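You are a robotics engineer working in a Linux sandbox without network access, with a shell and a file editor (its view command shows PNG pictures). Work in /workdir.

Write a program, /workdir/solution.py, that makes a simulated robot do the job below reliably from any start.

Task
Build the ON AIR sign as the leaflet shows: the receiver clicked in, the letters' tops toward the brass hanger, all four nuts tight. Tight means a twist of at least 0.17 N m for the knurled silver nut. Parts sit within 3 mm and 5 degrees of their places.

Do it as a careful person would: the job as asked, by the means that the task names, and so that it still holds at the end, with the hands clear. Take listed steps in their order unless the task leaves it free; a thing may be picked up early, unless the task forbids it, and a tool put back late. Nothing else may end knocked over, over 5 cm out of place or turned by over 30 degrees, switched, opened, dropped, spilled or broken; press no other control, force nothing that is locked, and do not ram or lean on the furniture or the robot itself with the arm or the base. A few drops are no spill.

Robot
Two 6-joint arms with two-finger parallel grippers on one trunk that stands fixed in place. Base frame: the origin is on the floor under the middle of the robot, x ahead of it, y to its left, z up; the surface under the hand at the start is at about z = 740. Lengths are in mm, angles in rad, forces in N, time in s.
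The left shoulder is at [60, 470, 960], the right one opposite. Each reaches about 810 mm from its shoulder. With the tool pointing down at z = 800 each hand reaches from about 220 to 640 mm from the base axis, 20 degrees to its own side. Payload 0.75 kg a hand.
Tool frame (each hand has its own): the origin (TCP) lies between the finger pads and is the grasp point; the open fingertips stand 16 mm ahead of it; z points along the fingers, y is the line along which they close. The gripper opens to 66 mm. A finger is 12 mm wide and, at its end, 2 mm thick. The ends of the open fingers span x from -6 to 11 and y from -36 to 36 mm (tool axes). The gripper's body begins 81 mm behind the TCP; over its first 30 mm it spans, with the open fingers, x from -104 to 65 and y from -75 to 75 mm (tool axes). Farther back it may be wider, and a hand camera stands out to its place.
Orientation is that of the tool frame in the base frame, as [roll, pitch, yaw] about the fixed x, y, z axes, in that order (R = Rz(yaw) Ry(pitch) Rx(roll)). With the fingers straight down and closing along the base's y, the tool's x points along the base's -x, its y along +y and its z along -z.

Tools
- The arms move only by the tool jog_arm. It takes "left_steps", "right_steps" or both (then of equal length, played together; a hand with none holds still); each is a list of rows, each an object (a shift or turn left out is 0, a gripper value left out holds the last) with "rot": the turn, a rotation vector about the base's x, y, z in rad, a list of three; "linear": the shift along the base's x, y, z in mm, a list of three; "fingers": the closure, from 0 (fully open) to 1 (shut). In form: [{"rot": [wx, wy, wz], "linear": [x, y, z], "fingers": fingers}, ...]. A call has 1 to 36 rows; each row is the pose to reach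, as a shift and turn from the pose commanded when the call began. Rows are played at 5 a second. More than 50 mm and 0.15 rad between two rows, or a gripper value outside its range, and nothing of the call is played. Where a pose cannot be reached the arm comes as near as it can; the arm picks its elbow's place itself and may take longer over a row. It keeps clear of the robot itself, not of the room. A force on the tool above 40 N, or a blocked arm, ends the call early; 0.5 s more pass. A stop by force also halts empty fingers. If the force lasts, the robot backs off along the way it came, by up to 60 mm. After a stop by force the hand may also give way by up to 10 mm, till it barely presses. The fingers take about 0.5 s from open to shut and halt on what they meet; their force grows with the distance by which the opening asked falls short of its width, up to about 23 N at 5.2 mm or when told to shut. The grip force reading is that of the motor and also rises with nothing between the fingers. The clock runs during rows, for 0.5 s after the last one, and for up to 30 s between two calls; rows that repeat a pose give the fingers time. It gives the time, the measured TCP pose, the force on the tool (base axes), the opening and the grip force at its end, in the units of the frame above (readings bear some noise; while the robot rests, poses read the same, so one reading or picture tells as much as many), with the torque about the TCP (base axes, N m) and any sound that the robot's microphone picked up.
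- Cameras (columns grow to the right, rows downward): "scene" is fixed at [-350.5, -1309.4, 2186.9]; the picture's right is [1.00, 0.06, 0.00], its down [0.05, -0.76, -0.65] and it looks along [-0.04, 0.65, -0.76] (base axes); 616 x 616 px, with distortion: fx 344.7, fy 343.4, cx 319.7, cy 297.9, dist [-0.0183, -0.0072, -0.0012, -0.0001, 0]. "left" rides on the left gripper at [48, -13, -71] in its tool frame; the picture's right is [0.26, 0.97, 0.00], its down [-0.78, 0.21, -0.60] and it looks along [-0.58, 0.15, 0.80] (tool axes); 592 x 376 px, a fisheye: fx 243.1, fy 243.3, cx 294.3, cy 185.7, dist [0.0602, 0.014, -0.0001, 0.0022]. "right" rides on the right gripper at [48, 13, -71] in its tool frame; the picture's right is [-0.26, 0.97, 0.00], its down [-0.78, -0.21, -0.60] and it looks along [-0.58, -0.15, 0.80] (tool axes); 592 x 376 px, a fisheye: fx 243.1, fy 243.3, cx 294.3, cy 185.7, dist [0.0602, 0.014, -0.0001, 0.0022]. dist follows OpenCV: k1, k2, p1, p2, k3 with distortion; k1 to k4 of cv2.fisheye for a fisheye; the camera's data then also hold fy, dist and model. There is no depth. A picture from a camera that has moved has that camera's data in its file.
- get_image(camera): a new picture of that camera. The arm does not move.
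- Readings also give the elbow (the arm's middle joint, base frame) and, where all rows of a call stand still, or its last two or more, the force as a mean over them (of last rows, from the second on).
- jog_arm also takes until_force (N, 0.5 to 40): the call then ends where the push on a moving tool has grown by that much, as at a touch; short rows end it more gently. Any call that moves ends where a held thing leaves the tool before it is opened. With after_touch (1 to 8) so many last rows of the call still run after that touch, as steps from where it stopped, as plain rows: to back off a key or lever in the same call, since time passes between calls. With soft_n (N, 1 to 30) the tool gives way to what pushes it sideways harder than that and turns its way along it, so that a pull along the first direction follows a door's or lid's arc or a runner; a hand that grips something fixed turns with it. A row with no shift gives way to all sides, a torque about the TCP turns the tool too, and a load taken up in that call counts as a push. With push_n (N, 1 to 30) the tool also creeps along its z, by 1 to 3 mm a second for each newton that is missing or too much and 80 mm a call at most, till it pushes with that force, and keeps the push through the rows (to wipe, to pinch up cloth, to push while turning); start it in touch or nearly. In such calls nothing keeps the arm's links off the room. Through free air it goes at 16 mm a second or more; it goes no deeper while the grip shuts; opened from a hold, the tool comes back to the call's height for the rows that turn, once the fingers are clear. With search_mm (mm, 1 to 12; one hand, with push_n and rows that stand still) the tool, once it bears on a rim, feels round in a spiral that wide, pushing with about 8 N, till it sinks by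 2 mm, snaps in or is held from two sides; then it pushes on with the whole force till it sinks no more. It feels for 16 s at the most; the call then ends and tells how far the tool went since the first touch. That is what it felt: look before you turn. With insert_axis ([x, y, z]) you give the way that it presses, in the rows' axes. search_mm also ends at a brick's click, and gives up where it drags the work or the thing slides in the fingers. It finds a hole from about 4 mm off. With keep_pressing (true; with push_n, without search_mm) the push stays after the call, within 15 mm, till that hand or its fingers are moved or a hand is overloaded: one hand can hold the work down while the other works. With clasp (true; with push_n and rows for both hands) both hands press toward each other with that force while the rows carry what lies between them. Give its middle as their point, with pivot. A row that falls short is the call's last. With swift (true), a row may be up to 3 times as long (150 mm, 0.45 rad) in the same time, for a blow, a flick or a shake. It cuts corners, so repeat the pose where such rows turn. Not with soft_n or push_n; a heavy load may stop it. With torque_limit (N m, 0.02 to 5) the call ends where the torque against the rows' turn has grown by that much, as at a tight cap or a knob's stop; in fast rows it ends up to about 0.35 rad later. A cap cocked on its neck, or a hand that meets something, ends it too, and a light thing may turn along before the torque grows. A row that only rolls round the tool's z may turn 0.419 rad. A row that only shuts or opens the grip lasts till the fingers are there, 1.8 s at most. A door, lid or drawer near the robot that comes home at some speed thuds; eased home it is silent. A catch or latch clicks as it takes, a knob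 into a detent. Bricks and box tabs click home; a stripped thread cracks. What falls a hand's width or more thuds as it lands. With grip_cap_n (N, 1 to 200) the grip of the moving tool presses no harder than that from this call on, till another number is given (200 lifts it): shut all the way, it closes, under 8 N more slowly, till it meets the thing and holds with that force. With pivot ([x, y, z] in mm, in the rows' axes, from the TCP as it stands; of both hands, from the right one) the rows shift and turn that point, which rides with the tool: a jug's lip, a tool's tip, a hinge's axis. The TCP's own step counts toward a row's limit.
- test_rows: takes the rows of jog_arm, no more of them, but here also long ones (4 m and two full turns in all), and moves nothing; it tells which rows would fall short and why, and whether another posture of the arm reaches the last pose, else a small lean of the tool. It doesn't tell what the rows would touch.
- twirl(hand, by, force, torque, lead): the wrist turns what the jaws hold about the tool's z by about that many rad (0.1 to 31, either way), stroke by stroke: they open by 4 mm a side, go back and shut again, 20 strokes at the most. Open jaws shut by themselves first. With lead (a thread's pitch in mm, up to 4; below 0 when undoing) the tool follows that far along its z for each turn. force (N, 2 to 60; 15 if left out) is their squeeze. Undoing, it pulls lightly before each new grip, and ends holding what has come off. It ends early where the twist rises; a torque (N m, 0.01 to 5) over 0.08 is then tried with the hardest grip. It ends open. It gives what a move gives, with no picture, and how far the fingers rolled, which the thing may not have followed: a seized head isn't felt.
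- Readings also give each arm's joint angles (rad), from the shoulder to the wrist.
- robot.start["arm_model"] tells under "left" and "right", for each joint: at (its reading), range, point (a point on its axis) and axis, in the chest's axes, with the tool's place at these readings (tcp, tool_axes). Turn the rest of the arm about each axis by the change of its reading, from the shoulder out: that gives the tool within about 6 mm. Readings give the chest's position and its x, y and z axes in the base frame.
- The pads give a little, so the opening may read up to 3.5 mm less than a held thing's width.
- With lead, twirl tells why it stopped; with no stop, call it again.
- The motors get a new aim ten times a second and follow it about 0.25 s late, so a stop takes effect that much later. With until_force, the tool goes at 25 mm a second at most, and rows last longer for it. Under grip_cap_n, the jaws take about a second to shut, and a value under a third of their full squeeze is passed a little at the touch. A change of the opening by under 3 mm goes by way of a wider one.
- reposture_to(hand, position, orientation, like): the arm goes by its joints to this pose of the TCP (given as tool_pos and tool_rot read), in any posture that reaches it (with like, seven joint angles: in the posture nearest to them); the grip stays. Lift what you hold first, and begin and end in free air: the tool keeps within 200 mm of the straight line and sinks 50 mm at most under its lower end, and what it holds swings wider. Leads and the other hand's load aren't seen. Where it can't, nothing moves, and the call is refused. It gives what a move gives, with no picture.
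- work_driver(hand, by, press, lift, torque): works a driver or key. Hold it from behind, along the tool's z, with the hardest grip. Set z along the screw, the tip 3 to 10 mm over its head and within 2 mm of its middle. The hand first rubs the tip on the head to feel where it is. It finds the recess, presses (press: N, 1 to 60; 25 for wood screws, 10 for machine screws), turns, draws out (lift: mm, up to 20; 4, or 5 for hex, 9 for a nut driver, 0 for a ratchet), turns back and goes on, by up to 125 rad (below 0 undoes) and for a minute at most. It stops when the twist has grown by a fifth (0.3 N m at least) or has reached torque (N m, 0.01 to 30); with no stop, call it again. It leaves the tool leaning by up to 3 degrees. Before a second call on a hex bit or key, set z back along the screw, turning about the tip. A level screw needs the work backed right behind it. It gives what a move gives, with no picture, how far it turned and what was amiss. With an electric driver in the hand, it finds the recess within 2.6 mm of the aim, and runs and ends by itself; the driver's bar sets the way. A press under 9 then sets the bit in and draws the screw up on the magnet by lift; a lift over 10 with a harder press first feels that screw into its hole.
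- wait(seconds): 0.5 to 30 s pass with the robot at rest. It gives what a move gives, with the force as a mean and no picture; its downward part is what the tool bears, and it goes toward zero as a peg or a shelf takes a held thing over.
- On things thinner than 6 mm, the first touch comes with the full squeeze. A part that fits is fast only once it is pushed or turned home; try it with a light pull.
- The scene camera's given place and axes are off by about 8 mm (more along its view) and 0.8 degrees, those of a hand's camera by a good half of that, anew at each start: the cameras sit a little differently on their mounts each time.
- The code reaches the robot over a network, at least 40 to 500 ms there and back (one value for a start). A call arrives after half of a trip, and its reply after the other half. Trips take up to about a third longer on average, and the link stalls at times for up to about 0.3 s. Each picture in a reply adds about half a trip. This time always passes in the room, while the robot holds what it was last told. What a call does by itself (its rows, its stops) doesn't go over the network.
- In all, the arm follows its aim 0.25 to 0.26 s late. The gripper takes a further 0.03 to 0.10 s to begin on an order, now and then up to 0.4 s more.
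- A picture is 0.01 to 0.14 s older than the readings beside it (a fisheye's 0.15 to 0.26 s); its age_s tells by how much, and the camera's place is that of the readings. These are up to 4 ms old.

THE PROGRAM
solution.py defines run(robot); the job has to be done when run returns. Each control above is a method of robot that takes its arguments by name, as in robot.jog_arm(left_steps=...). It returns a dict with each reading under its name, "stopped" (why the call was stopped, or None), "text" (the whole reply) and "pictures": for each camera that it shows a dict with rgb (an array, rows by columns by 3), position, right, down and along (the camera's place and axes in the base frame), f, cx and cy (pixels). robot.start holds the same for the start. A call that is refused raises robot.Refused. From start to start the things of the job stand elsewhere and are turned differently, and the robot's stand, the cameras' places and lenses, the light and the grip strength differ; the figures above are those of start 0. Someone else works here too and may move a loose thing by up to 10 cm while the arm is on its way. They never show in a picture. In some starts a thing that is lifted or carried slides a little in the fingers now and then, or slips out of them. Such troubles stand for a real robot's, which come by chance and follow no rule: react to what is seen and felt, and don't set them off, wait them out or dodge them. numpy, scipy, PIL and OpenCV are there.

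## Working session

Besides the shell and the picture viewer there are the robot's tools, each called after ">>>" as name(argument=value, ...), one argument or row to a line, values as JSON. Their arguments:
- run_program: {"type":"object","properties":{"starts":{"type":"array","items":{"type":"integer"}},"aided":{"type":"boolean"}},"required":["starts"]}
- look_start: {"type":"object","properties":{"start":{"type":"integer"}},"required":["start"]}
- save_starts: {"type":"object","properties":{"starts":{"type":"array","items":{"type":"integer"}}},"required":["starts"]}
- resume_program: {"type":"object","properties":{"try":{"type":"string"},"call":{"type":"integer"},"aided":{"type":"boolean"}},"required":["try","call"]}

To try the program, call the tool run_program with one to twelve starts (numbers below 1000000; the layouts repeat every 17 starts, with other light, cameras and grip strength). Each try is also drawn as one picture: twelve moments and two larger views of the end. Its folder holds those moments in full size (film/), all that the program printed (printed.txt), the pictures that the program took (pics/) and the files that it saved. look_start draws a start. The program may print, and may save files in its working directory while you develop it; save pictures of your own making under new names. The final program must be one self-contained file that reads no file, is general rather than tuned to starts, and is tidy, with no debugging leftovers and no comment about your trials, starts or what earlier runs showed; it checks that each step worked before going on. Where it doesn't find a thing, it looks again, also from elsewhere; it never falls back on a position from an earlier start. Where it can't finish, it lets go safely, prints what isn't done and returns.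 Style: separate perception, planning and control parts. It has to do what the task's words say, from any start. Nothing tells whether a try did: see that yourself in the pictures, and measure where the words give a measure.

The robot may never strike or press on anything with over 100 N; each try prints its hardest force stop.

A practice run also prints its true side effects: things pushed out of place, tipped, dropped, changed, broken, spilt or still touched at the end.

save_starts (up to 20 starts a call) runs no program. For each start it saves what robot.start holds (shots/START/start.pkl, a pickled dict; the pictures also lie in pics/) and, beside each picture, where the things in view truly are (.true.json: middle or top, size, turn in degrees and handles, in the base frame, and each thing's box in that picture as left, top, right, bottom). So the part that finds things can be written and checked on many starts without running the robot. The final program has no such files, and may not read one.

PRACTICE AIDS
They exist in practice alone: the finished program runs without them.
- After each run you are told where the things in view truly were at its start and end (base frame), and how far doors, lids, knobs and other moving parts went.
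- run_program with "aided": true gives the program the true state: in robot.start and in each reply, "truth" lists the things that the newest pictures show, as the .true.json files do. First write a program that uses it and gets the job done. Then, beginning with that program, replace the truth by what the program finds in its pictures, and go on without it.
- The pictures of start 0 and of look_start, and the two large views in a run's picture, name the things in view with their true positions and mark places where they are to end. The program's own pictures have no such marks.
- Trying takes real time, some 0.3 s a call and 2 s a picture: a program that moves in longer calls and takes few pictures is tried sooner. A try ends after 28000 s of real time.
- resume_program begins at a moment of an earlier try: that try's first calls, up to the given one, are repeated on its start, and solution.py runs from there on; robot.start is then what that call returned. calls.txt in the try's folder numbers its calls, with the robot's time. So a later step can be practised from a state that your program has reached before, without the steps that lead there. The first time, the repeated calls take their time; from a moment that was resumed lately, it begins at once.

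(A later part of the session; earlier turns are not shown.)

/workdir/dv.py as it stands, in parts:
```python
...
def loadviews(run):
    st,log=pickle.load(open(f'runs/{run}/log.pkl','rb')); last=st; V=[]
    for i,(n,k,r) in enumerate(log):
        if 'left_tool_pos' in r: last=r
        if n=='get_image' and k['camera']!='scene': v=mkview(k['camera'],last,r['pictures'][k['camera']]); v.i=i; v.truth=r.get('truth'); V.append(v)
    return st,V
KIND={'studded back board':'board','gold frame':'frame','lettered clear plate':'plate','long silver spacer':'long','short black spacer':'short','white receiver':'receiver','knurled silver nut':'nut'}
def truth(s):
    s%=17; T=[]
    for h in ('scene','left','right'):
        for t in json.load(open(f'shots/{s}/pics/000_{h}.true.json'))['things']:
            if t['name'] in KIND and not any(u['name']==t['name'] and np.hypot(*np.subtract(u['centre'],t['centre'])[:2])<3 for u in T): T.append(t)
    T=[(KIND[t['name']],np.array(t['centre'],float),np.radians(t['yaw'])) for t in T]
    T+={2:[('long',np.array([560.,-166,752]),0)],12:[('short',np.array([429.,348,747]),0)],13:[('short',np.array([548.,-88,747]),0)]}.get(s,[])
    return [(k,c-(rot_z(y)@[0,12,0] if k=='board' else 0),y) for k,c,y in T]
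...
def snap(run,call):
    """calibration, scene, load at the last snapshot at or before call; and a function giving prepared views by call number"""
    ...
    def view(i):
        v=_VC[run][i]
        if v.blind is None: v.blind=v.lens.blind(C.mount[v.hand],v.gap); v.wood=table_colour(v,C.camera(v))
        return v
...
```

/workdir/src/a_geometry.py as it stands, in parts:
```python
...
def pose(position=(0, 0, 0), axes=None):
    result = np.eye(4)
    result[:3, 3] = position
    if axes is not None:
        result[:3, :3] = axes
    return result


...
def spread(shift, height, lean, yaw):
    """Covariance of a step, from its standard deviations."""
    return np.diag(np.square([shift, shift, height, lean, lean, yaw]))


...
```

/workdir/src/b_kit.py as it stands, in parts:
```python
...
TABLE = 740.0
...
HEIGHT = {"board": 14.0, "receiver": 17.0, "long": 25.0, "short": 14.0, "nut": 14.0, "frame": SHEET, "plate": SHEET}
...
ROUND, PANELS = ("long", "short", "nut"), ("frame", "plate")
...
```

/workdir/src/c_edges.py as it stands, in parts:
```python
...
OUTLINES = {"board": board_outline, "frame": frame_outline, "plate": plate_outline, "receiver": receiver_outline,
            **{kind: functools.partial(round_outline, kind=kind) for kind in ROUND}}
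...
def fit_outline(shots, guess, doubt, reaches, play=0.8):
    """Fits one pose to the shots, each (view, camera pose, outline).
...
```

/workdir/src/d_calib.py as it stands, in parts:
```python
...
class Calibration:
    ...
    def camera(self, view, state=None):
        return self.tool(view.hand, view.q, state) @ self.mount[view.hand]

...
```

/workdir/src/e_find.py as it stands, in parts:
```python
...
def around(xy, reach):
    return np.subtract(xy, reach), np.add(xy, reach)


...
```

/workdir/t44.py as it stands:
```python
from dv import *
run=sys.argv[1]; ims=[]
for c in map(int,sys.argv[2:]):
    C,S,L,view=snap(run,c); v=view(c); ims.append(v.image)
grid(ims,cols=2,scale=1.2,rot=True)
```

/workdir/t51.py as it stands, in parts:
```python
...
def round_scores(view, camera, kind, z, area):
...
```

```bash
cd /workdir; cat src/e_find.py
```

```text
# =====================================================================================
# Perception: finding things on the table
# =====================================================================================

BENCH, GRID = ((160.0, -640.0), (800.0, 640.0)), 2.0


class TopView:
    """A picture redrawn as seen from straight above, for things at one height."""

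    def __init__(self, view, camera, z, pitch, area=BENCH):
        xs, ys = (np.arange(area[0][i], area[1][i], pitch) for i in (0, 1))
        self.points = np.stack(np.broadcast_arrays(xs[None], ys[:, None], z), -1)
        pixels = view.lens.project(carry(inverse(camera), self.points))
        sight = camera[:3, 3] - self.points
        far = norm(sight, axis=2)
        self.colour = sample(view.image, pixels)
        self.detail = view.shows(pixels) * sight[..., 2] / far * view.lens.focal[0] / far


def table_colour(view, camera):
    top = TopView(view, camera, TABLE, 8.0, ((220, -520), (680, 520)))
    colours = top.colour[top.detail > 0.3 * top.detail.max()] + 4
    red, green, blue = colours.T
    wood = colours[(red > 1.03 * green) & (red < 1.4 * green) & (red > 1.22 * blue) & (red < 2.1 * blue) & (red > 70)]
    return np.median(wood, axis=0) if len(wood) > 20 else np.array([200.0, 165.0, 120.0])


def tints(colour, wood):
    """Against the table's colour: lightness, greyness (0 for wood, 1 for grey, below 0 for gold), redness."""
    red, green, blue = np.moveaxis((colour + 4) / wood, -1, 0)
    return (red + green) / 2, np.log(blue / red) / np.log(wood[0] / wood[2]), np.log(red / green) / 0.6


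LOOKS_LIKE = {
    "board": lambda light, grey, red: np.clip(2 * grey - 0.4, 0, 1) * np.clip(4.5 - 4 * light, 0, 1),
    "frame": lambda light, grey, red: np.maximum(np.clip(-3 * grey - 0.6, 0, 1) * (red < 0.3), np.clip(8 * light - 9, 0, 1)),
    "plate": lambda light, grey, red: np.clip(2 * red - 0.6, 0, 1) * (light > 0.3),
    "receiver": lambda light, grey, red: np.clip(2 * grey - 0.4, 0, 1) * np.clip(4 * light - 3, 0, 1),
    "rest": lambda light, grey, red: np.clip(10 * red - 0.5, 0, 1) * (red < 0.5),
    "table": lambda light, grey, red: (np.abs(grey) < 0.4) * (np.abs(red) < 0.25) * (light > 0.45) * 1.0,
}


def mosaic(views, calibration, kind, z, pitch, area=BENCH):
    """How much each spot looks like this kind of thing (NaN where unseen), and the spots' places."""
    total, weight = 0.0, 0.0
    for view in views:
        top = TopView(view, calibration.camera(view), z, pitch, area)
        total = total + top.detail**3 * LOOKS_LIKE[kind](*tints(top.colour, view.wood))
        weight = weight + top.detail**3
    return np.where(weight > 0.005, total / (weight + 1e-12), np.nan).astype(np.float32), top.points


def stencil(kind, yaw, pitch):
    """Weights that are positive on the thing and negative on what should lie bare around it."""
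    reach = {"plate": 95, "receiver": 38, "rest": 122}.get(kind, 145)
    ticks = np.arange(-(reach // pitch), reach // pitch + 1) * pitch
    local = np.stack(np.meshgrid(ticks, ticks), -1) @ rot_z(yaw)[:2, :2]

    def within(half, margin=0, centre=(0, 0)):
        return np.all(np.abs(local - centre) < np.add(half, margin), axis=-1)

    if kind == "plate":
        on, around = on_letter(local, 1.5), within((70, 62))
    elif kind == "receiver":
        on, around = within(RECEIVER), within(RECEIVER, 8)
    elif kind == "rest":
        on, around = (np.any([within(half, margin, at) for half, at in REST_BARS], axis=0) for margin in (0, 14))
    else:
        on, around = within(PANEL) & ~(within(WINDOW) & (kind == "frame")), within(PANEL, 14)
    around = around & ~on
    return (on / on.sum() - around / around.sum()).astype(np.float32)


def spot_flat_things(views, calibration, kind, z, count, area=BENCH, near=None):
    """The likeliest poses of a board, frame, plate, rest or receiver, best first."""
    pitch = {"plate": 2.5, "receiver": 2.5}.get(kind, 4.0)
    likeness, points = mosaic(views, calibration, kind, z, pitch, area)
    likeness = np.nan_to_num(likeness, nan=0.25)
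    yaws = np.arange(0, 2 * np.pi if kind == "plate" else np.pi, np.pi / (18 if kind == "receiver" else 36))
    scores = np.array([cv2.filter2D(likeness, -1, stencil(kind, yaw, pitch), borderType=cv2.BORDER_CONSTANT)
                       for yaw in yaws])
    best, poses = scores.max(0), []
    if near is not None:
        best *= np.exp(-(norm(points[..., :2] - near, axis=2) / 330) ** 2)
    for _ in range(count):
        at = np.unravel_index(best.argmax(), best.shape)
        if best[at] < (0.1 if kind == "rest" else 0.15):
            break
        poses.append(level_pose(points[at], z, yaws[scores[:, at[0], at[1]].argmax()]))
        best[norm(points - points[at], axis=2) < (30 if kind == "receiver" else 60)] = 0
    return poses


def prospect(view, camera, outline, thing):
    """How well a view shows a thing: the share of its outline in sight, and that weighed by nearness."""
    seen = inverse(camera) @ thing
    eye = inverse(seen)[:3, 3]
    share = view.shows(view.lens.project(carry(seen, outline(eye)[:, :3]))).mean()
    return share, share * eye[2] / norm(eye) ** 2


def fit_board_anew(view, camera, guess):
    """The board from a rough guess, which may be a half turn out."""
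    fits = []
    for flip in (0, np.pi):
        start = slide_outline(view, camera, board_outline, guess @ pose(axes=rot_z(flip)), 45, np.linspace(-0.12, 0.12, 7))
        fits.append(fit_outline([(view, camera, board_outline)], start, spread(20, 20, 0.08, 0.1), (10, 7, 4, 2, 2)))
    return max(fits, key=lambda fit: fit.agreeing)


def calibrate_on_board(views, calibration):
    """Finds the board in these views and learns the arms' errors from it. Gives the views used, by hand."""
    used = {hand: 0 for hand in HANDS}
    for guess in spot_flat_things(views, calibration, "board", TABLE + HEIGHT["board"], 3):
        ranked = [(prospect(view, calibration.camera(view), board_outline, guess), view) for view in views]
        ranked = [view for (share, _), view in sorted(ranked, key=lambda entry: -entry[0][1]) if share > 0.45]
        for view in ranked[:3] + ranked:
            camera = calibration.camera(view)
            if view.learnt or norm(camera[:3, 3] - guess[:3, 3]) > 480:
                continue
            if sum(used.values()) == 0:
                fit = fit_board_anew(view, camera, guess)
            else:
                start = slide_outline(view, camera, board_outline, calibration.board(), 20 if used[view.hand] else 45,
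                                      np.linspace(-0.08, 0.08, 5))
                doubt = 4 * calibration.board_doubt(view) + spread(3, 1, 0.005, 0.02)
                fit = fit_outline([(view, camera, board_outline)], start, doubt, (8, 5, 3, 2, 2))
            trace("calib", view.hand, fit.shown, fit.share, step_between(calibration.board(), fit.pose))
            if fit.share > 0.68 and fit.agreeing > 70:
                if sum(used.values()) == 0:
                    calibration.set_board(fit.pose, 50, 0.3)
                calibration.learn(view, fit)
                view.learnt = True
                used[view.hand] += 1
        if sum(used.values()):
            break
    return used


@dataclass(eq=False)
class Thing:
    kind: str
    pose: np.ndarray
    weight: float = 1.0

    @property
    def xy(self):
        return self.pose[:2, 3]


def round_scores(view, camera, kind, z, area):
    """How well each spot shows the top of such a part: contrast all round its rim, and a hole or none."""
    pitch, radius = 1.5, FACE_RADIUS[kind]
    top = TopView(view, camera, z, pitch, area)

    def logged(colour, channel):
        return cv2.GaussianBlur(np.log(colour[..., channel] + 12), (0, 0), 0.7)

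    def ring(image, distance):
        turns = np.arange(12) * np.pi / 6
        return np.array([cv2.warpAffine(image, np.array([[1, 0, x], [0, 1, y]]), image.shape[::-1],
                                        borderMode=cv2.BORDER_REPLICATE)
                         for x, y in distance / pitch * np.c_[np.cos(turns), np.sin(turns)]])

    shade = logged(top.colour, 0 if kind == "short" else 2)
    inside = ring(shade, radius - 2.8)
    hole = inside.mean(0) - shade
    if kind == "short":
        foot = logged(TopView(view, camera, z - HEIGHT[kind], pitch, area).colour, 0)
        rim = np.maximum(ring(shade, radius + 3), ring(foot, radius + 3)) - inside
        middle = 3 * hole + 0.1
    else:
        rim = inside - ring(shade, radius + 3)
        middle = hole if kind == "long" else 0.6 - 4 * np.abs(hole)
    seen = cv2.erode(top.detail.astype(np.float32), np.ones((int(1.6 * radius / pitch),) * 2, np.uint8)) > 0.4
    return np.minimum(np.sort(rim, axis=0)[1:6].mean(0), middle) * seen, top


def spot_round_parts(view, camera, area, kinds=ROUND, floor=TABLE):
    found = []
    for kind in kinds:
        z = floor + HEIGHT[kind]
        score, top = round_scores(view, camera, kind, z, area)
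        peaks = (score > 0.11) & (score == cv2.dilate(score, np.ones((11, 11), np.uint8)))
        for at in zip(*np.nonzero(peaks)):
            fit = fit_outline([(view, camera, OUTLINES[kind])], pose(top.points[at]), spread(3, 1.5, 0.01, 0.01), (3, 2))
            if fit.share > 0.6:
                found.append(Thing(kind, pose([*fit.pose[:2, 3], z]), min(score[at], 0.5) * fit.share * top.detail[at] ** 2))
    return found


def spot_receivers(view, calibration, area):
    camera, z, found = calibration.camera(view), TABLE + HEIGHT["receiver"], []
    for guess in spot_flat_things([view], calibration, "receiver", z, 3, area):
        start = slide_outline(view, camera, receiver_outline, guess, 6, np.linspace(-0.2, 0.2, 5))
        fit = fit_outline([(view, camera, receiver_outline)], start, spread(4, 1.5, 0.01, 0.15), (4, 2, 2))
        if fit.share > 0.7 and fit.shown > 45:
            nearness = view.lens.focal[0] * (camera[2, 3] - z) / norm(camera[:3, 3] - fit.pose[:3, 3]) ** 2
            found.append(Thing("receiver", level_pose(fit.pose[:2, 3], z, yaw_of(fit.pose)), 0.5 * fit.share * nearness**2))
    return found


def around(xy, reach):
    return np.subtract(xy, reach), np.add(xy, reach)


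def spot_small_parts(views, calibration):
    """All small parts that these views show standing on the table, the surest first."""
    sightings = []
    for view in views:
        camera = calibration.camera(view)
        low, high = around(camera[:2, 3] + 60 * camera[:2, 2], 270)
        area = np.maximum(low, (STAND_FRONT, -600)), np.minimum(high, (760, 600))
        sightings += spot_round_parts(view, camera, area) + spot_receivers(view, calibration, area)
    groups = []
    for sighting in sorted(sightings, key=lambda thing: -thing.weight):
        same = [g for g in groups if g[0].kind == sighting.kind and norm(g[0].xy - sighting.xy) < 12]
        if same:
            same[0].append(sighting)
        else:
            groups.append([sighting])
    parts = []
    for group in sorted(groups, key=lambda g: -sum(thing.weight for thing in g)):
        weights = [thing.weight for thing in group]
        xy = np.average([thing.xy for thing in group], axis=0, weights=weights)
        if all(norm(xy - part.xy) > 17 for part in parts):
            parts.append(Thing(group[0].kind, level_pose(xy, group[0].pose[2, 3], yaw_of(group[0].pose)), sum(weights)))
    return parts


def spot_panel(views, calibration, kind, area=BENCH):
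    """The frame or the plate, wherever it lies, or None."""
    outline = OUTLINES[kind]
    for guess in spot_flat_things(views, calibration, kind, TABLE + (19 if kind == "frame" else 26), 3, area):
        guess = raised(guess, -LETTER_AXIS) if kind == "plate" else guess
        ranked = sorted(views, key=lambda view: -prospect(view, calibration.camera(view), outline, guess)[1])
        for view in ranked[:3]:
            fit = refit_panel(view, calibration.camera(view), kind, guess, 15)
            if fit is not None:
                return Thing(kind, fit.pose)
    return None


def refit_panel(view, camera, kind, guess, span):
    start = slide_outline(view, camera, OUTLINES[kind], guess, span, np.linspace(-0.1, 0.1, 5))
    fit = fit_outline([(view, camera, OUTLINES[kind])], start, spread(6, 8, 0.1, 0.08), (6, 4, 3, 2, 2))
    trace("panel", kind, fit.shown, fit.share, fit.pose[:3, 3], lean_of(fit.pose))
    return fit if fit.share > 0.6 and fit.agreeing > 70 else None


def spot_rest(views, calibration, panel):
    """The rest under or beside a panel, or None."""
    poses = spot_flat_things(views, calibration, "rest", TABLE + REST_HEIGHT, 1, around(panel.xy, 300), panel.xy)
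    return poses[0] if poses else None


def looks_bare(view, camera, points):
    """The share of these points at which the view shows the table; 0 unless most of them are in sight."""
    pixels = view.lens.project(carry(inverse(camera), points))
    shown = view.shows(pixels)
    if shown.mean() < 0.7:
        return 0.0
    return float(LOOKS_LIKE["table"](*tints(sample(view.image, pixels), view.wood))[shown].mean())
```

```bash
cd /workdir; python - <<'P'
from dv import *
for k,c,y in truth(314): print(k,c,round(np.degrees(y)))
st,V=loadviews('017_start314')
for v in V:
    if v.i<110 and v.truth:
        print(v.i+1, [(KIND.get(t['name'],t['name'])[:5],*np.round(t['centre']).astype(int).tolist()) for t in v.truth if t['name'] in KIND and KIND[t['name']] in ('long','short') and t['centre'][1]<-100])
P
python t44.py 017_start314 24 26 73 96
```

```text
board [532.3  -62.31 774.  ] -167
frame [545. 240. 757.] -90
plate [ 447. -309.  762.] -98
long [409. 279. 752.] -150
short [ 381. -113.  747.] -92
long [ 341. -121.  752.] -39
short [386. -29. 747.] 46
long [435. 118. 752.] 148
short [555.  70. 747.] -178
long [ 325. -360.  752.] 9
short [ 408. -393.  747.] 7
receiver [626.  75. 748.] -61
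nut [411. 375. 747.] 85
nut [ 296. -145.  747.] -156
nut [358. 174. 747.] 164
nut [320.  -9. 747.] 105
4 [('short', 381, -113, 747), ('long', 341, -121, 752), ('long', 325, -360, 752), ('short', 408, -393, 747)]
6 [('short', 381, -113, 747), ('long', 341, -121, 752), ('long', 325, -360, 752), ('short', 408, -393, 747)]
8 [('short', 381, -113, 747), ('long', 341, -121, 752), ('long', 325, -360, 752), ('short', 408, -393, 747)]
10 [('short', 381, -113, 747), ('long', 341, -121, 752), ('long', 325, -360, 752), ('short', 408, -393, 747)]
12 [('short', 381, -113, 747), ('long', 341, -121, 752), ('long', 325, -360, 752), ('short', 408, -393, 747)]
14 [('short', 381, -113, 747), ('long', 341, -121, 752), ('long', 325, -360, 752), ('short', 408, -393, 747)]
16 [('short', 381, -113, 747), ('long', 341, -121, 752), ('long', 325, -360, 752), ('short', 408, -393, 747)]
18 [('short', 381, -113, 747), ('long', 341, -121, 752), ('long', 325, -360, 752), ('short', 408, -393, 747)]
20 [('short', 381, -113, 747), ('long', 341, -121, 752), ('long', 325, -360, 752), ('short', 408, -393, 747)]
22 [('short', 381, -113, 747), ('long', 341, -121, 752), ('long', 325, -360, 752), ('short', 408, -393, 747)]
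24 [('short', 381, -113, 747), ('long', 341, -121, 752), ('long', 325, -360, 752), ('short', 408, -393, 747)]
26 [('long', 341, -121, 752), ('long', 325, -360, 752)]
28 [('short', 381, -113, 747), ('long', 341, -121, 752), ('long', 325, -360, 752)]
30 [('short', 381, -113, 747), ('long', 341, -121, 752)]
32 [('short', 381, -113, 747), ('long', 341, -121, 752), ('long', 325, -360, 752), ('short', 408, -393, 747)]
34 [('short', 381, -113, 747)]
36 []
38 [('short', 381, -113, 747), ('long', 341, -121, 752)]
40 [('short', 408, -393, 747)]
42 [('short', 381, -113, 747), ('long', 341, -121, 752), ('long', 325, -360, 752), ('short', 408, -393, 747)]
44 [('short', 381, -113, 747), ('long', 341, -121, 752)]
46 [('short', 381, -113, 747)]
48 [('short', 381, -113, 747)]
51 [('short', 381, -113, 747)]
55 [('short', 381, -113, 747), ('long', 341, -121, 752)]
57 [('short', 381, -113, 747), ('short', 345, -175, 773)]
62 [('short', 381, -113, 747), ('long', 341, -121, 752), ('short', 342, -174, 747)]
64 [('short', 381, -113, 747), ('long', 341, -121, 752), ('short', 342, -174, 747)]
66 [('short', 381, -113, 747), ('long', 341, -121, 752)]
68 [('short', 381, -113, 747), ('long', 341, -121, 752)]
71 [('short', 381, -113, 747), ('long', 341, -121, 752), ('short', 342, -174, 747)]
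73 [('short', 381, -113, 747), ('long', 341, -121, 752), ('short', 342, -174, 747), ('long', 325, -360, 752)]
78 [('short', 381, -113, 747), ('long', 341, -121, 752)]
83 [('short', 381, -113, 747), ('long', 341, -121, 752), ('short', 342, -174, 747)]
85 [('short', 381, -113, 747), ('long', 341, -121, 752)]
87 [('short', 381, -113, 747), ('long', 341, -121, 752), ('short', 342, -174, 747)]
89 [('short', 381, -113, 747), ('long', 341, -121, 752), ('short', 342, -174, 747)]
91 [('short', 381, -113, 747), ('long', 341, -121, 752), ('short', 342, -174, 747)]
94 [('long', 341, -121, 793), ('short', 342, -174, 747)]
96 [('long', 311, -214, 777), ('long', 325, -360, 752), ('short', 408, -393, 747)]
101 [('long', 340, -121, 785), ('short', 342, -174, 747)]
106 [('short', 381, -113, 747), ('long', 341, -121, 752), ('short', 342, -174, 747)]
108 [('short', 381, -113, 747), ('long', 341, -121, 752)]
```

View /workdir/tmp/a.png

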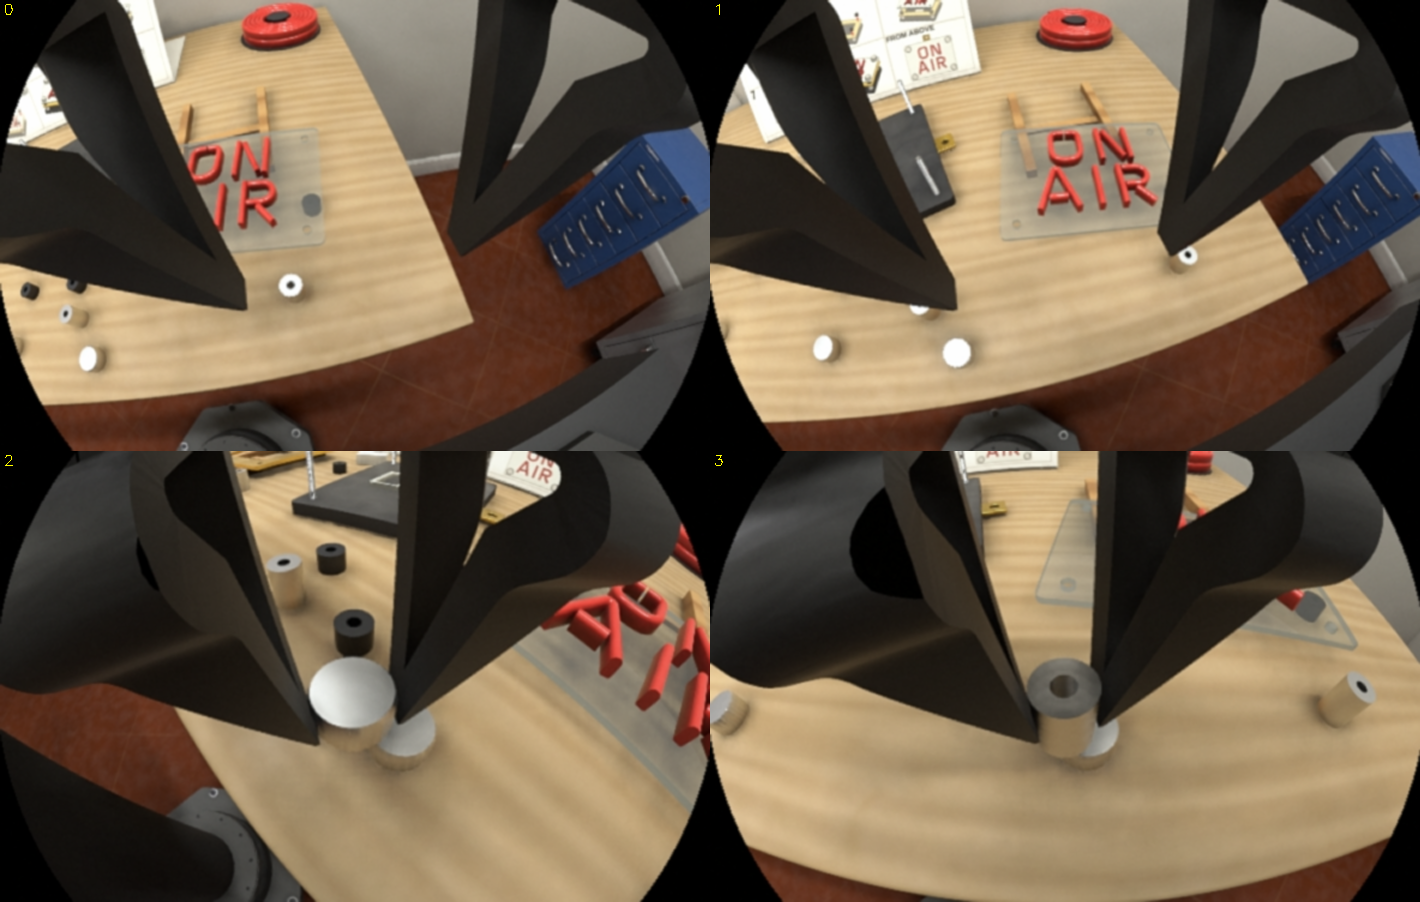

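```bash
cd /workdir; grep -E "STEP|TAKE|SETBACK|put|parts|SLIDE" runs/017_start314/trace.txt | cut -c1-260 | sed -n 12,110p | awk '{print}' | head -90
```

```text
98 put [1.07 1.29 5.02] 0.16 0.00
98 SETBACK the long silver spacer met something as it was put down t 187.70
103 put [-0.18 -0.09 -0.1 ] 0.28 0.00
108 STEP receiver [None] t 206.90
108 TAKE long left [437.51 116.15] lean 0.00 cost 0.02
122 put [-0.48  0.31  0.98] 0.40 0.00
125 TAKE short left [557.9   67.42] lean 0.45 cost 0.63
138 put [-0.12  0.9   1.09] 0.30 0.00
141 TAKE short right [ 381.28 -114.96] lean 0.00 cost 0.00
155 put [ 3.32 -0.09  0.55] 0.29 0.00
158 TAKE nut right [320.8  -12.84] lean 0.00 cost 0.08
175 put [-2.    0.84 -0.71] 0.47 0.00
178 TAKE long right [ 342.69 -122.16] lean 0.00 cost 0.00
193 put [-5.18  8.3  -0.12] 0.39 0.00
196 SETBACK the long silver spacer didn't stay where it was put t 357.80
204 parts short(331,-248)0.8 short(342,-175)0.8 nut(359,173)1.2 receiver(625,73)0.7 nut(415,373)0.6 long(412,278)0.6 long(324,-361)0.4 long(423,153)1.0 short(423,209)1.0 nut(388,-455)1.0
204 STEP receiver [None] t 374.80
204 SLIDE right [362.   0. 754.] 0.30 31.20
221 STEP receiver [None] t 415.60
221 TAKE receiver left [625.98  73.12] lean 0.68 cost 2.13
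235 put [-0.17  0.12  1.37] 1.54 0.00
238 STEP receiver [None] t 453.20
238 TAKE receiver left [344.02 248.81] lean 0.00 cost 0.04
274 STEP long [0, 1, 2, 3] t 509.90
274 TAKE long left [412.21 278.02] lean 0.00 cost 0.00
311 STEP long [0, 1, 3] t 567.50
311 TAKE long right [ 324.54 -361.27] lean 0.00 cost 0.00
340 STEP long [0, 1] t 618.10
340 TAKE long left [423.15 153.17] lean 0.00 cost 0.00
380 STEP long [0] t 687.00
380 TAKE plate right [ 447.49 -309.75] lean 0.20 cost 2.50
394 put [-0.54 -0.34 -0.18] 0.32 0.00
397 STEP long [0] t 719.40
401 parts short(408,-393)0.4 short(332,-248)0.3 nut(388,-454)0.2 short(342,-175)0.8 nut(359,173)1.2 nut(415,373)0.6 short(423,209)1.0
401 STEP long [0] t 728.30
441 parts short(421,210)1.4 short(342,-174)1.2 short(331,-248)1.1 nut(360,172)0.9 short(408,-394)0.8 nut(389,-455)0.6 nut(415,373)0.6
441 SETBACK no long silver spacer was found t 798.70
443 STEP long [0] t 811.60
443 TAKE plate right [558.99 -90.65] lean 0.20 cost 5.17
461 put [-1.1  -0.49 -0.16] 0.40 0.00
464 STEP long [0] t 851.30
468 parts short(421,210)1.4 short(342,-174)1.2 short(331,-248)1.1 nut(360,172)0.9 short(408,-394)0.8 nut(389,-455)0.6 nut(415,373)0.6
468 STEP long [0] t 860.00
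509 parts short(422,210)1.3 nut(360,172)1.1 short(342,-174)0.9 short(408,-393)0.7 short(330,-248)0.6 nut(388,-454)0.6 nut(414,372)0.5
509 SETBACK no long silver spacer was found t 932.00
511 STEP long [0] t 945.20
551 parts short(421,209)1.3 short(331,-248)1.1 nut(360,173)1.0 short(342,-174)0.9 short(408,-394)0.8 nut(388,-455)0.6 nut(415,372)0.5
551 SETBACK no long silver spacer was found t 1016.10
553 STEP long [0] t 1029.90
593 parts short(342,-174)1.6 short(330,-248)1.1 nut(360,172)1.1 short(422,210)1.1 short(408,-393)0.7 nut(388,-454)0.6 nut(415,372)0.6
593 SETBACK no long silver spacer was found t 1100.40
595 STEP long [0] t 1114.60
635 parts short(421,210)1.4 short(331,-248)1.1 nut(360,173)1.0 short(408,-394)0.8 short(342,-174)0.6 nut(388,-455)0.6 nut(415,373)0.6
635 SETBACK no long silver spacer was found t 1185.20
637 STEP long [0] t 1199.30
677 parts short(342,-174)1.4 short(421,210)1.3 nut(360,172)1.1 short(408,-394)0.7 short(331,-248)0.6 nut(415,372)0.5 nut(388,-455)0.5
677 SETBACK no long silver spacer was found t 1269.90
679 STEP long [0] t 1280.30
719 parts short(342,-175)1.5 short(422,210)1.3 short(330,-248)1.1 nut(360,172)1.1 short(409,-394)0.7 nut(388,-455)0.5 nut(415,372)0.5
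719 SETBACK no long silver spacer was found t 1351.80
721 STEP long [0] t 1365.30
761 parts short(342,-174)1.8 nut(359,173)1.1 short(330,-248)1.1 short(421,210)1.1 short(408,-393)0.7 nut(388,-454)0.6 nut(414,373)0.6 nut(435,103)0.2
761 SETBACK no long silver spacer was found t 1435.50
763 STEP long [0] t 1449.50
803 parts short(422,210)1.3 short(342,-174)1.2 short(331,-248)1.1 nut(361,173)1.0 short(408,-394)0.8 nut(388,-454)0.6 nut(415,372)0.6
803 SETBACK no long silver spacer was found t 1520.50
805 STEP long [0] t 1534.90
845 parts short(342,-174)1.4 nut(360,172)1.1 short(421,210)1.0 short(408,-393)0.7 short(330,-248)0.6 nut(388,-454)0.5 nut(415,372)0.5
845 SETBACK no long silver spacer was found t 1605.40
847 STEP long [0] t 1620.50
887 parts short(331,-248)1.3 short(422,210)1.3 short(342,-174)1.2 nut(360,173)1.1 short(409,-394)0.7 nut(388,-455)0.5 nut(415,372)0.5
887 SETBACK no long silver spacer was found t 1691.90
889 STEP long [0] t 1707.80
929 parts short(342,-174)1.3 nut(360,172)1.1 short(422,210)1.1 short(330,-248)0.9 short(408,-393)0.7 nut(388,-454)0.6 nut(416,372)0.6
929 SETBACK no long silver spacer was found t 1777.80
931 STEP long [0] t 1795.00
971 parts short(421,210)1.4 short(342,-174)1.2 short(331,-248)1.1 nut(360,173)1.0 short(408,-394)0.8 nut(388,-455)0.6 nut(415,373)0.6
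971 SETBACK no long silver spacer was found t 1865.90
973 STEP long [0] t 1878.40
1013 parts short(342,-174)1.4 short(421,210)1.3 nut(360,173)1.2 short(330,-248)0.8 short(408,-393)0.7 nut(388,-454)0.5 nut(415,372)0.5
1013 SETBACK no long silver spacer was found t 1949.10
1015 STEP long [0] t 1962.40
1055 parts short(331,-248)1.3 short(422,209)1.3 short(342,-174)1.1 nut(360,173)1.1 short(408,-394)0.8 nut(388,-455)0.6 nut(415,373)0.5
1055 SETBACK no long silver spacer was found t 2033.70
1057 STEP long [0] t 2048.00
1097 parts short(342,-174)1.7 nut(360,173)1.1 short(421,210)1.1 short(330,-248)1.0 short(408,-394)0.7 nut(388,-455)0.7 nut(415,372)0.6
1097 SETBACK no long silver spacer was found t 2118.60
```

```bash
cd /workdir; cat > t60.py <<'P'
from dv import *
run=sys.argv[1]; C,S,L,view=snap(run,43)
xy=np.array([float(sys.argv[2]),float(sys.argv[3])])
for c in range(4,43,2):
    v=view(c); cam=C.camera(v)
    area=around(xy,40)
    out=[]
    for kind in ROUND:
        z=TABLE+HEIGHT[kind]
        score,top=round_scores(v,cam,kind,z,area)
        at=np.unravel_index(score.argmax(),score.shape)
        if score[at]>0.03:
            fit=fit_outline([(v,cam,OUTLINES[kind])],pose(top.points[at]),spread(3,1.5,0.01,0.01),(3,2))
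            out.append('%s sc %.2f at %s share %.2f shown %d det %.2f'%(kind,score[at],top.points[at][:2],fit.share,fit.shown,top.detail[at]))
    if out: print(c,v.hand,out)
P
python t60.py 017_start314 325 -360; sed -n 1,400p src/c_edges.py | grep -n "def " 
```

```text
24 right ['long sc 0.69 at [ 325.5 -361. ] share 1.00 shown 50 det 0.93', 'short sc 0.16 at [ 316.5 -370. ] share 0.22 shown 60 det 0.93', 'nut sc 0.28 at [ 325.5 -359.5] share 0.39 shown 36 det 0.90']
26 right ['short sc 0.19 at [ 319.5 -352. ] share 0.25 shown 55 det 0.74']
28 right ['short sc 0.19 at [ 319.5 -334. ] share 0.38 shown 60 det 0.41']
32 right ['short sc 0.20 at [ 327.  -335.5] share 0.25 shown 60 det 0.51', 'nut sc 0.03 at [ 351. -325.] share 0.00 shown 36 det 0.54']
8:    def __init__(self, picture):
14:    def project(self, points):
21:    def blind(self, mount, gap):
34:    def rim(self):
41:def sample(image, pixels):
59:    def shows(self, pixels):
70:def edge_rows(points, along, outward, colour):
74:def edge_line(a, b, outward, colour, count):
79:def edge_rectangle(half, z, colour, pitch, corner, centre=(0, 0), hollow=False):
88:def edge_circle(centre, radius, colour, count, hollow=False):
94:def edge_flanks(centre, radius, low, high, eye, colour, count):
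107:def lifted(edges, height):
111:def facing(edges, eye):
116:def silhouette(top, depth, eye, least=0.03):
129:def on_letter(xy, margin):
133:def crossing(eye, points, z):
138:def hides(kind, a, eye, points):
154:def finger_outline(eye, gap):
157:        def at(x, out, z):
168:def stud_outline(eye, stud, low=0.0):
174:def foot_outline(eye, centre, kind):
181:def board_outline(eye, receiver_in=False):
197:def fitted_frame_outline(eye):
202:def frame_outline(eye):
207:def plate_outline(eye):
222:def receiver_outline(eye):
226:def round_outline(eye, kind):
238:def held_round_outline(eye, kind):
265:    def share(self):
269:def projected(view, seen, edges):
280:def contrast(change, colour):
284:def find_edges(view, seen, edges, reach):
304:def fit_outline(shots, guess, doubt, reaches, play=0.8):
335:def slide_outline(view, camera, outline, guess, span, turns=(0.0,)):
358:def fit_mount(views, nominal):
```

```bash
cd /workdir; awk '/FIT receiver/{f=1} f{print; n++} n>62{exit}' runs/017_start306/trace.txt | cut -c1-230
```

```text
150 FIT receiver None right 526.21
151 moved right [298.29   1.45 806.17] by 611.56 miss [-2.8   0.27  0.13] [-0.02 -0.12  0.13]
152 held receiver 39 1.00 [ 2.24 -0.03  9.21] [-0.05 -0.1  -0.03] [-0.    0.   -0.04]
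152 board right 82 0.87 [-0.45 -0.4   0.27] [ 0.29 -0.31 -0.27]
153 moved right [297.65   2.23 791.34] by 14.98 miss [ 0.63 -0.1  -0.47] [ 0.17  0.22 -0.1 ]
154 held receiver 38 1.00 [ 2.2  -0.09  9.29] [ 0.04 -0.06 -0.08] [-0.    0.    0.14]
154 board right 78 0.78 [-0.26  0.65  0.44] [0.21 0.54 0.28]
155 nudge [  0.    -4.55  13.25   0.   -17.11   0.  ] [ -0.51   0.36   7.47   1.95 -14.73  -2.84] [ 0.03  0.63 -1.11]
156 nudge [ 0.   -4.06  3.83  0.    0.    0.  ] [ 0.35 -1.54 -0.41 -0.9   3.79  0.84] [-0.14  0.27 -0.19]
157 held receiver 38 0.97 [ 2.24 -0.07  9.23] [-0.03  0.02  0.06] [-0.    0.   -0.04]
157 board right 76 0.92 [-0.08 -0.23 -0.01] [ 0.14 -0.28 -0.29]
158 nudge [  0.     7.64 -15.46   0.    18.73   0.  ] [  0.15   3.39 -10.85   1.32  29.03   0.05] [-1.31 -2.91  1.16]
159 nudge [  0.     9.34 -13.97   0.     0.     0.  ] [ -0.04   8.34 -12.68  -0.06   4.34   0.08] [-0.42 -1.22  0.17]
160 nudge [  0.    -3.5    7.6    0.   -14.64   0.  ] [  0.17  -2.93   7.12  -0.18 -17.2    0.03] [ 0.36  0.54 -0.26]
161 held receiver 38 0.97 [ 2.2  -0.08  9.28] [ 0.03 -0.01 -0.05] [-0.    0.    0.01]
161 board right 75 0.92 [-0.11 -0.35  0.01] [ 0.11 -0.28 -0.07]
162 nudge [ 0.   -2.95  3.84  0.    0.    0.  ] [-0.58  0.58  4.4  -0.93 -3.38 -1.11] [ 0.57 -0.44 -2.01]
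163 nudge [ 1.33 -5.01  2.42  0.    0.    0.  ] [-0.3  -3.59 -0.1   0.48  8.22 -3.41] [ 0.15 -1.47 -0.07]
164 nudge [ 1.53  0.   -4.7   0.    0.    0.  ] [ 1.3   0.49 -9.72 -0.21  1.67 -2.47] [0.94 1.49 2.28]
165 held receiver 38 1.00 [ 2.19 -0.09  9.3 ] [ 0.01 -0.01 -0.02] [-0.    0.   -0.01]
165 board right 78 0.90 [-0.32  0.06  0.3 ] [ 0.14 -0.15  0.02]
166 nudge [0.   0.   3.05 0.   0.   0.  ] [-0.64  0.19 -0.13  1.31  3.39 -1.38] [0.24 0.76 2.01]
167 nudge [0.   3.77 0.   0.   0.   0.  ] [ 0.32  4.   -0.6  -0.85  3.83  0.71] [-0.39 -0.53  0.08]
168 nudge [ 0.    0.   -2.63  0.    0.    0.  ] [ 0.07 -0.83 -5.11  0.83 -6.69 -0.29] [0.97 2.69 1.87]
168 aim receiver 3 h 4.9 [-2.1  -0.61 -0.  ] yaw 0.48
170 held receiver 39 0.95 [ 2.2  -0.08  9.26] [-0.02  0.01  0.04] [-0.    0.    0.08]
170 board right 87 0.76 [ 0.47 -0.05  0.06] [ 0.03 -0.18  0.  ]
170 depths [1.66] aside [-2.02 -0.09] F [-2.1, -6.4, 1.5]
171 jog right {'push_n': 9, 'search_mm': 3, 'insert_axis': [0, 0, -1]} [297.32   3.11 781.04] [2.5, 5.8, 9.6] 23.10 the right tool went since the first touch: [-1.3, -2.1, -3.3]
172 held receiver 39 0.97 [ 2.64 -0.16  8.08] [-0.43 -0.08  1.19] [ 0.74 -5.17 -0.04]
172 board right 88 0.72 [-0.02 -0.17 -0.19] [ 0.04 -0.23  0.11]
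172 depths [3.77] aside [-2.4   0.51] F [2.5, 5.8, 9.6]
173 jog right {'push_n': 14} [297.51   2.72 780.78] [-0.8, -1.9, 14.8] 23.10 
174 jog right {'push_n': 19} [297.79   3.12 780.68] [-1.1, -4.1, 19.6] 23.10 
174 SETBACK the receiver did not click t 339.60
175 jog right {} [297.39   0.18 771.54] [2.1, 3.1, 0.5] 38.10 stops so far: 1, the hardest at 40 N | stopped in row 1 (right hand): the force on the tool passed its limit at 40 N (the readings are from after the stop); the command
175 SETBACK the right arm stopped in row 1 (right hand): the force on the tool passed its limit at 40 N t 340.60
177 moved right [297.37   0.48 850.  ] by 78.38 miss [-1.17 -1.35 -2.99] [-0.11  0.4  -0.05]
178 moved right [303.9  -22.63 915.  ] by 153.22 miss [-1.7  -0.87 -0.7 ] [-0.09  0.22 -0.16]
179 board right 162 0.78 [ 1.6  -0.25  0.25] [-0.06 -0.12  0.18]
179 STEP receiver [None] t 347.90
179 RETURN receiver None right
180 moved right [297.57  -4.49 832.35] by 855.79 miss [-0.87 -0.37  0.31] [-0.22 -0.09 -0.14]
181 board right 120 0.92 [-1.38 -0.9   0.09] [-0.05 -0.02  0.12]
182 moved right [296.75  -3.13 805.44] by 27.14 miss [ 0.17 -0.65 -2.14] [-0.09 -0.27  0.08]
183 board right 53 0.96 [ 0.08 -0.02  0.12] [0.05 0.07 0.01]
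184 nudge [  0.     9.46 -18.88   0.     0.     0.  ] [  0.36  10.33 -25.2   -2.57   4.72   0.23] [0.8  0.66 1.2 ]
185 board right 53 0.96 [-0.12  0.29  0.24] [ 0.01 -0.   -0.01]
187 jog right {'push_n': 14} [299.79   0.5  790.84] [-3.9, -7.5, 16.1] 0.00 stops so far: 1, the hardest at 40 N
188 jog right {'push_n': 19} [299.93   2.11 791.08] [-6.2, -11.6, 19.3] 0.00 stops so far: 1, the hardest at 40 N
188 SETBACK the receiver did not click t 366.50
190 moved right [301.88   3.14 850.  ] by 58.98 miss [-1.73 -2.35 -4.37] [ 0.22 -0.55 -0.14]
191 moved right [303.22 -22.71 915.  ] by 854.75 miss [-4.29 -2.43 -3.87] [ 0.15 -0.06 -0.37]
192 board right 162 0.80 [ 0.98  0.47 -0.11] [ 0.11 -0.08  0.02]
192 STEP receiver [None] t 377.20
192 RETURN receiver None right
193 moved right [297.18  -4.09 832.35] by 856.87 miss [1.13 0.14 2.  ] [ 0.02 -0.32  0.11]
194 board right 120 0.89 [-0.49 -0.2   0.23] [-0.1  -0.07  0.06]
195 moved right [297.1   -3.56 805.6 ] by 28.88 miss [-0.62  0.49 -1.1 ] [ 0.1  -0.5  -0.02]
196 board right 54 0.98 [-0.35  0.42  0.16] [ 0.14  0.07 -0.01]
197 nudge [ -1.94  12.8  -21.09   0.     0.     0.  ] [ -0.65  16.43 -25.53  -0.21  11.21  -0.65] [-1.36 -1.1  -0.8 ]
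198 nudge [  0.    -5.12   7.37   0.   -14.94   0.  ] [  0.4   -2.42   7.49  -2.78 -16.94  -0.65] [-0.39  0.11 -1.54]
199 nudge [ 0.   -2.86  0.    0.    0.    0.  ] [-0.17 -1.31 -0.77 -0.03  2.09 -0.1 ] [-0.28  0.11 -0.64]
```

```bash
cd /workdir; for r in runs/014_* runs/017_*; do echo "== $r"; awk '/FIT receiver/{f=1} /STEP long/{f=0} f&&/aim |depths|jog|SETBACK|FIT/{print}' $r/trace.txt | head -8 | sed -E "s/\{'push_n': ([0-9]+)[^}]*\}/push\1/; s/ +/ /g" | cut -c1-135; done 2>&1 | head -170
```

```text
== runs/014_start205
126 FIT receiver None right 556.49
141 aim receiver 3 h 3.0 [ 0.29 0.17 -0. ] yaw -0.45
142 jog right {} [382.38 -13.9 777.65] [7.7, 9.0, 1.3] 22.80 heard: snap
143 depths [6.69] aside [0.74 0.08] F [7.7, 9.0, 1.3]
== runs/014_start206
124 FIT receiver None right 496.43
137 aim receiver 3 h 4.0 [0.04 0.24 0. ] yaw 0.07
139 depths [5.16] aside [ 1.2 -0.06] F [3.3, 4.9, -0.1]
140 jog right push14 [309.94 -37.24 778.14] [-1.8, -4.7, 15.3] 23.00 heard: snap
== runs/014_start207
88 FIT receiver None left 545.05
105 aim receiver 3 h 3.5 [0.8 0.01 0. ] yaw -0.04
106 jog left {} [323.57 -9.55 777.59] [0.3, -1.2, -2.1] 23.00 heard: snap
107 depths [6.12] aside [ 1.41 -0.27] F [0.3, -1.2, -2.1]
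== runs/014_start208
269 FIT receiver None left 535.91
287 aim receiver 3 h 4.0 [0.61 0.71 0.01] yaw -0.25
289 depths [5.12] aside [ 1.52 -0.6 ] F [1.6, -4.1, 0.3]
290 jog left push14 [347.66 14.21 778.35] [-1.2, 2.7, 16.7] 22.80 heard: snap
== runs/014_start210
106 FIT receiver None left 538.59
126 aim receiver 3 h 4.6 [-2.08 0.13 -0. ] yaw 0.04
128 depths [3.08] aside [-1.7 0.61] F [-0.5, 0.3, 0.6]
129 jog left push14 [322.34 -4.74 777.24] [-3.7, 7.5, 15.4] 22.90 heard: snap
== runs/014_start212
195 FIT receiver None left 553.37
214 aim receiver 3 h 1.3 [-0.26 0.51 0.01] yaw 0.16
216 depths [2.81] aside [ 0.58 -1.76] F [0.8, 0.5, 2.0]
217 jog left push14 [348.69 -5.19 776.38] [-4.1, 6.8, 16.8] 22.90 heard: snap
== runs/014_start213
114 FIT receiver None left 560.52
120 aim receiver 1 h 4.0 [-0.38 0.38 -0.01] yaw 0.33
122 depths [5.29] aside [ 1.11 -0.78] F [-0.7, 0.8, -0.4]
123 jog left push14 [338.22 -20.27 778.57] [-6.8, 13.2, 16.8] 22.80 heard: snap
== runs/014_start214
106 FIT receiver None right 534.48
116 aim receiver 2 h 2.2 [ 0.05 -0.27 0.01] yaw 0.11
118 depths [2.38] aside [3.08 0.7 ] F [-2.3, -5.8, 1.2]
119 jog right push9 [312.62 5.34 777.6 ] [0.0, 0.3, 1.5] 23.10 the right tool went since the first touch: [-0.4, 0.2, -0.7] | heard: sn
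120 depths [7.3] aside [-1.44 0.06] F [0.0, 0.3, 1.5]
== runs/014_start217
107 FIT receiver None left 532.10
126 aim receiver 3 h 2.6 [-1.65 -0.88 0. ] yaw -0.09
128 depths [1.19] aside [-1.46 0.35] F [3.5, -8.3, 3.8]
129 jog left push9 [301.38 -12.18 781.72] [-9.1, 11.1, 11.0] 22.70 the left tool went since the first touch: [0.1, -0.9, -0.5]
130 depths [1.02] aside [-3.48 0.38] F [-9.1, 11.1, 11.0]
142 aim receiver 2 h 4.0 [ 0.26 0.29 -0. ] yaw 0.30
144 depths [0.62] aside [0.49 0.98] F [-1.8, 2.2, 0.8]
145 jog left push9 [300.84 -8.77 777.57] [-2.0, 5.2, -0.6] 22.70 the left tool went since the first touch: [-0.5, 0.5, -4.3] | heard: s
== runs/014_start218
89 FIT receiver None right 535.78
97 aim receiver 1 h 2.7 [ 0.25 0.28 -0. ] yaw -0.09
98 jog right {} [312.66 6.02 778.59] [0.5, 1.3, -1.4] 22.80 heard: snap
99 depths [6.44] aside [1.11 0.2 ] F [0.5, 1.3, -1.4]
== runs/014_start219
171 FIT receiver None right 531.81
183 aim receiver 2 h 2.3 [-0.3 -0.1 -0. ] yaw 0.13
185 depths [5.36] aside [-0.87 0.27] F [2.2, 3.9, -1.2]
186 jog right push14 [349.1 -19.72 778.07] [-2.5, -6.3, 16.9] 22.80 heard: snap
== runs/014_start220
184 FIT receiver None left 562.60
203 aim receiver 3 h 3.9 [ 1.82 -2.14 -0. ] yaw 0.18
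205 depths [3.14] aside [ 0.84 -0.22] F [-8.1, 12.8, 1.9]
206 jog left push14 [369.04 0.96 777.14] [-5.5, 6.3, 17.2] 23.10 heard: snap
== runs/017_start306
150 FIT receiver None right 526.21
168 aim receiver 3 h 4.9 [-2.1 -0.61 -0. ] yaw 0.48
170 depths [1.66] aside [-2.02 -0.09] F [-2.1, -6.4, 1.5]
171 jog right push9 [297.32 3.11 781.04] [2.5, 5.8, 9.6] 23.10 the right tool went since the first touch: [-1.3, -2.1, -3.3]
172 depths [3.77] aside [-2.4 0.51] F [2.5, 5.8, 9.6]
173 jog right push14 [297.51 2.72 780.78] [-0.8, -1.9, 14.8] 23.10 
174 jog right push19 [297.79 3.12 780.68] [-1.1, -4.1, 19.6] 23.10 
174 SETBACK the receiver did not click t 339.60
== runs/017_start308
123 FIT receiver None right 495.18
130 aim receiver 1 h 2.3 [ 0.3 0.18 -0. ] yaw -0.12
132 depths [5.03] aside [0.54 0.33] F [-2.4, -1.3, -0.5]
133 jog right push14 [310.36 -38.67 777.4 ] [-7.6, -10.6, 12.7] 23.00 heard: snap
== runs/017_start309
86 FIT receiver None left 545.06
94 aim receiver 1 h 2.8 [-0.09 -0.47 -0. ] yaw 0.18
95 jog left {} [328.88 -8.43 778.79] [-3.5, 6.2, -2.1] 22.80 heard: snap
96 depths [6.25] aside [ 1.16 -0.12] F [-3.5, 6.2, -2.1]
== runs/017_start310
186 FIT receiver None left 554.09
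204 aim receiver 3 h 2.7 [ 0.15 0.73 -0. ] yaw 0.66
206 depths [2.04] aside [ 1.42 -0.74] F [-1.1, 3.3, 0.9]
207 jog left push9 [351.15 -3.49 777.4 ] [3.2, -5.9, 1.2] 22.90 the left tool went since the first touch: [-0.8, 1.1, -3.8] | heard: sn
208 depths [6.38] aside [ 0.07 -0.07] F [3.2, -5.9, 1.2]
== runs/017_start311
123 FIT receiver None right 546.67
135 aim receiver 2 h 2.5 [-0.38 -0.38 0. ] yaw -0.22
137 depths [3.43] aside [-0.62 -0.33] F [4.2, 6.5, 0.7]
138 jog right push14 [341.06 4.05 777.7 ] [-8.4, -13.7, 16.7] 22.80 heard: snap
== runs/017_start313
148 FIT receiver None left 542.35
167 aim receiver 3 h 4.4 [ 0.72 -0.3 -0. ] yaw -0.46
169 depths [4.56] aside [ 1.13 -0.34] F [-0.8, 1.2, -2.2]
170 jog left push14 [360.73 14.53 779.61] [-8.7, 14.2, 16.3] 22.80 heard: snap
== runs/017_start314
249 FIT receiver None left 554.26
267 aim receiver 3 h 3.3 [-0.45 1.48 0. ] yaw 0.07
268 jog left {} [352.09 -3.82 778.91] [-3.3, 6.7, -1.6] 22.70 heard: snap
269 depths [6.33] aside [ 1.16 -0.12] F [-3.3, 6.7, -1.6]
== runs/017_start316
103 FIT receiver None right 532.04
121 aim receiver 3 h 4.3 [-0.06 0.27 0. ] yaw -0.16
123 depths [2.74] aside [2.25 0.99] F [-2.9, -6.1, 0.6]
124 jog right push14 [309.2 4.01 776.48] [-6.5, -14.5, 16.3] 22.90 heard: snap
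== runs/017_start317
146 FIT receiver None right 509.09
165 aim receiver 3 h 1.6 [-0.71 -0.44 0.02] yaw 0.27
167 depths [4.06] aside [1.22 0.07] F [-5.0, -8.7, 0.5]
168 jog right push14 [300.41 -16.98 779.03] [-5.5, -8.5, 15.7] 22.80 heard: snap
== runs/017_start318
129 FIT receiver None right 548.46
148 aim receiver 3 h 0.5 [ 2.07 0.85 -0.03] yaw 0.14
150 depths [2.54] aside [2. 0.99] F [1.5, 3.9, -0.8]
151 jog right push14 [343.4 4.72 781.49] [-5.7, -10.0, 16.0] 23.00 
152 jog right push19 [343.39 4.71 777.6 ] [-4.6, -7.4, 21.3] 23.00 heard: snap
== runs/017_start319
105 FIT receiver None left 527.72
121 aim receiver 3 h 2.8 [-0.42 0.01 0. ] yaw -0.13
123 depths [4.5] aside [ 0.61 -0.61] F [-1.4, 3.1, 0.5]
124 jog left push14 [295.78 -6.33 778.03] [-5.6, 12.3, 16.4] 22.80 heard: snap
== runs/017_start322
187 FIT receiver None left 562.65
199 aim receiver 2 h 3.5 [ 0.34 0.17 -0.01] yaw -0.05
201 depths [2.31] aside [-1.2 1.81] F [0.8, -1.7, 1.5]
202 jog left push9 [366.53 -0.54 777.49] [1.1, -1.6, -0.1] 23.00 the left tool went since the first touch: [-0.2, 0.4, -3.0] | heard: s
203 depths [6.98] aside [ 1.08 -0.56] F [1.1, -1.6, -0.1]
```

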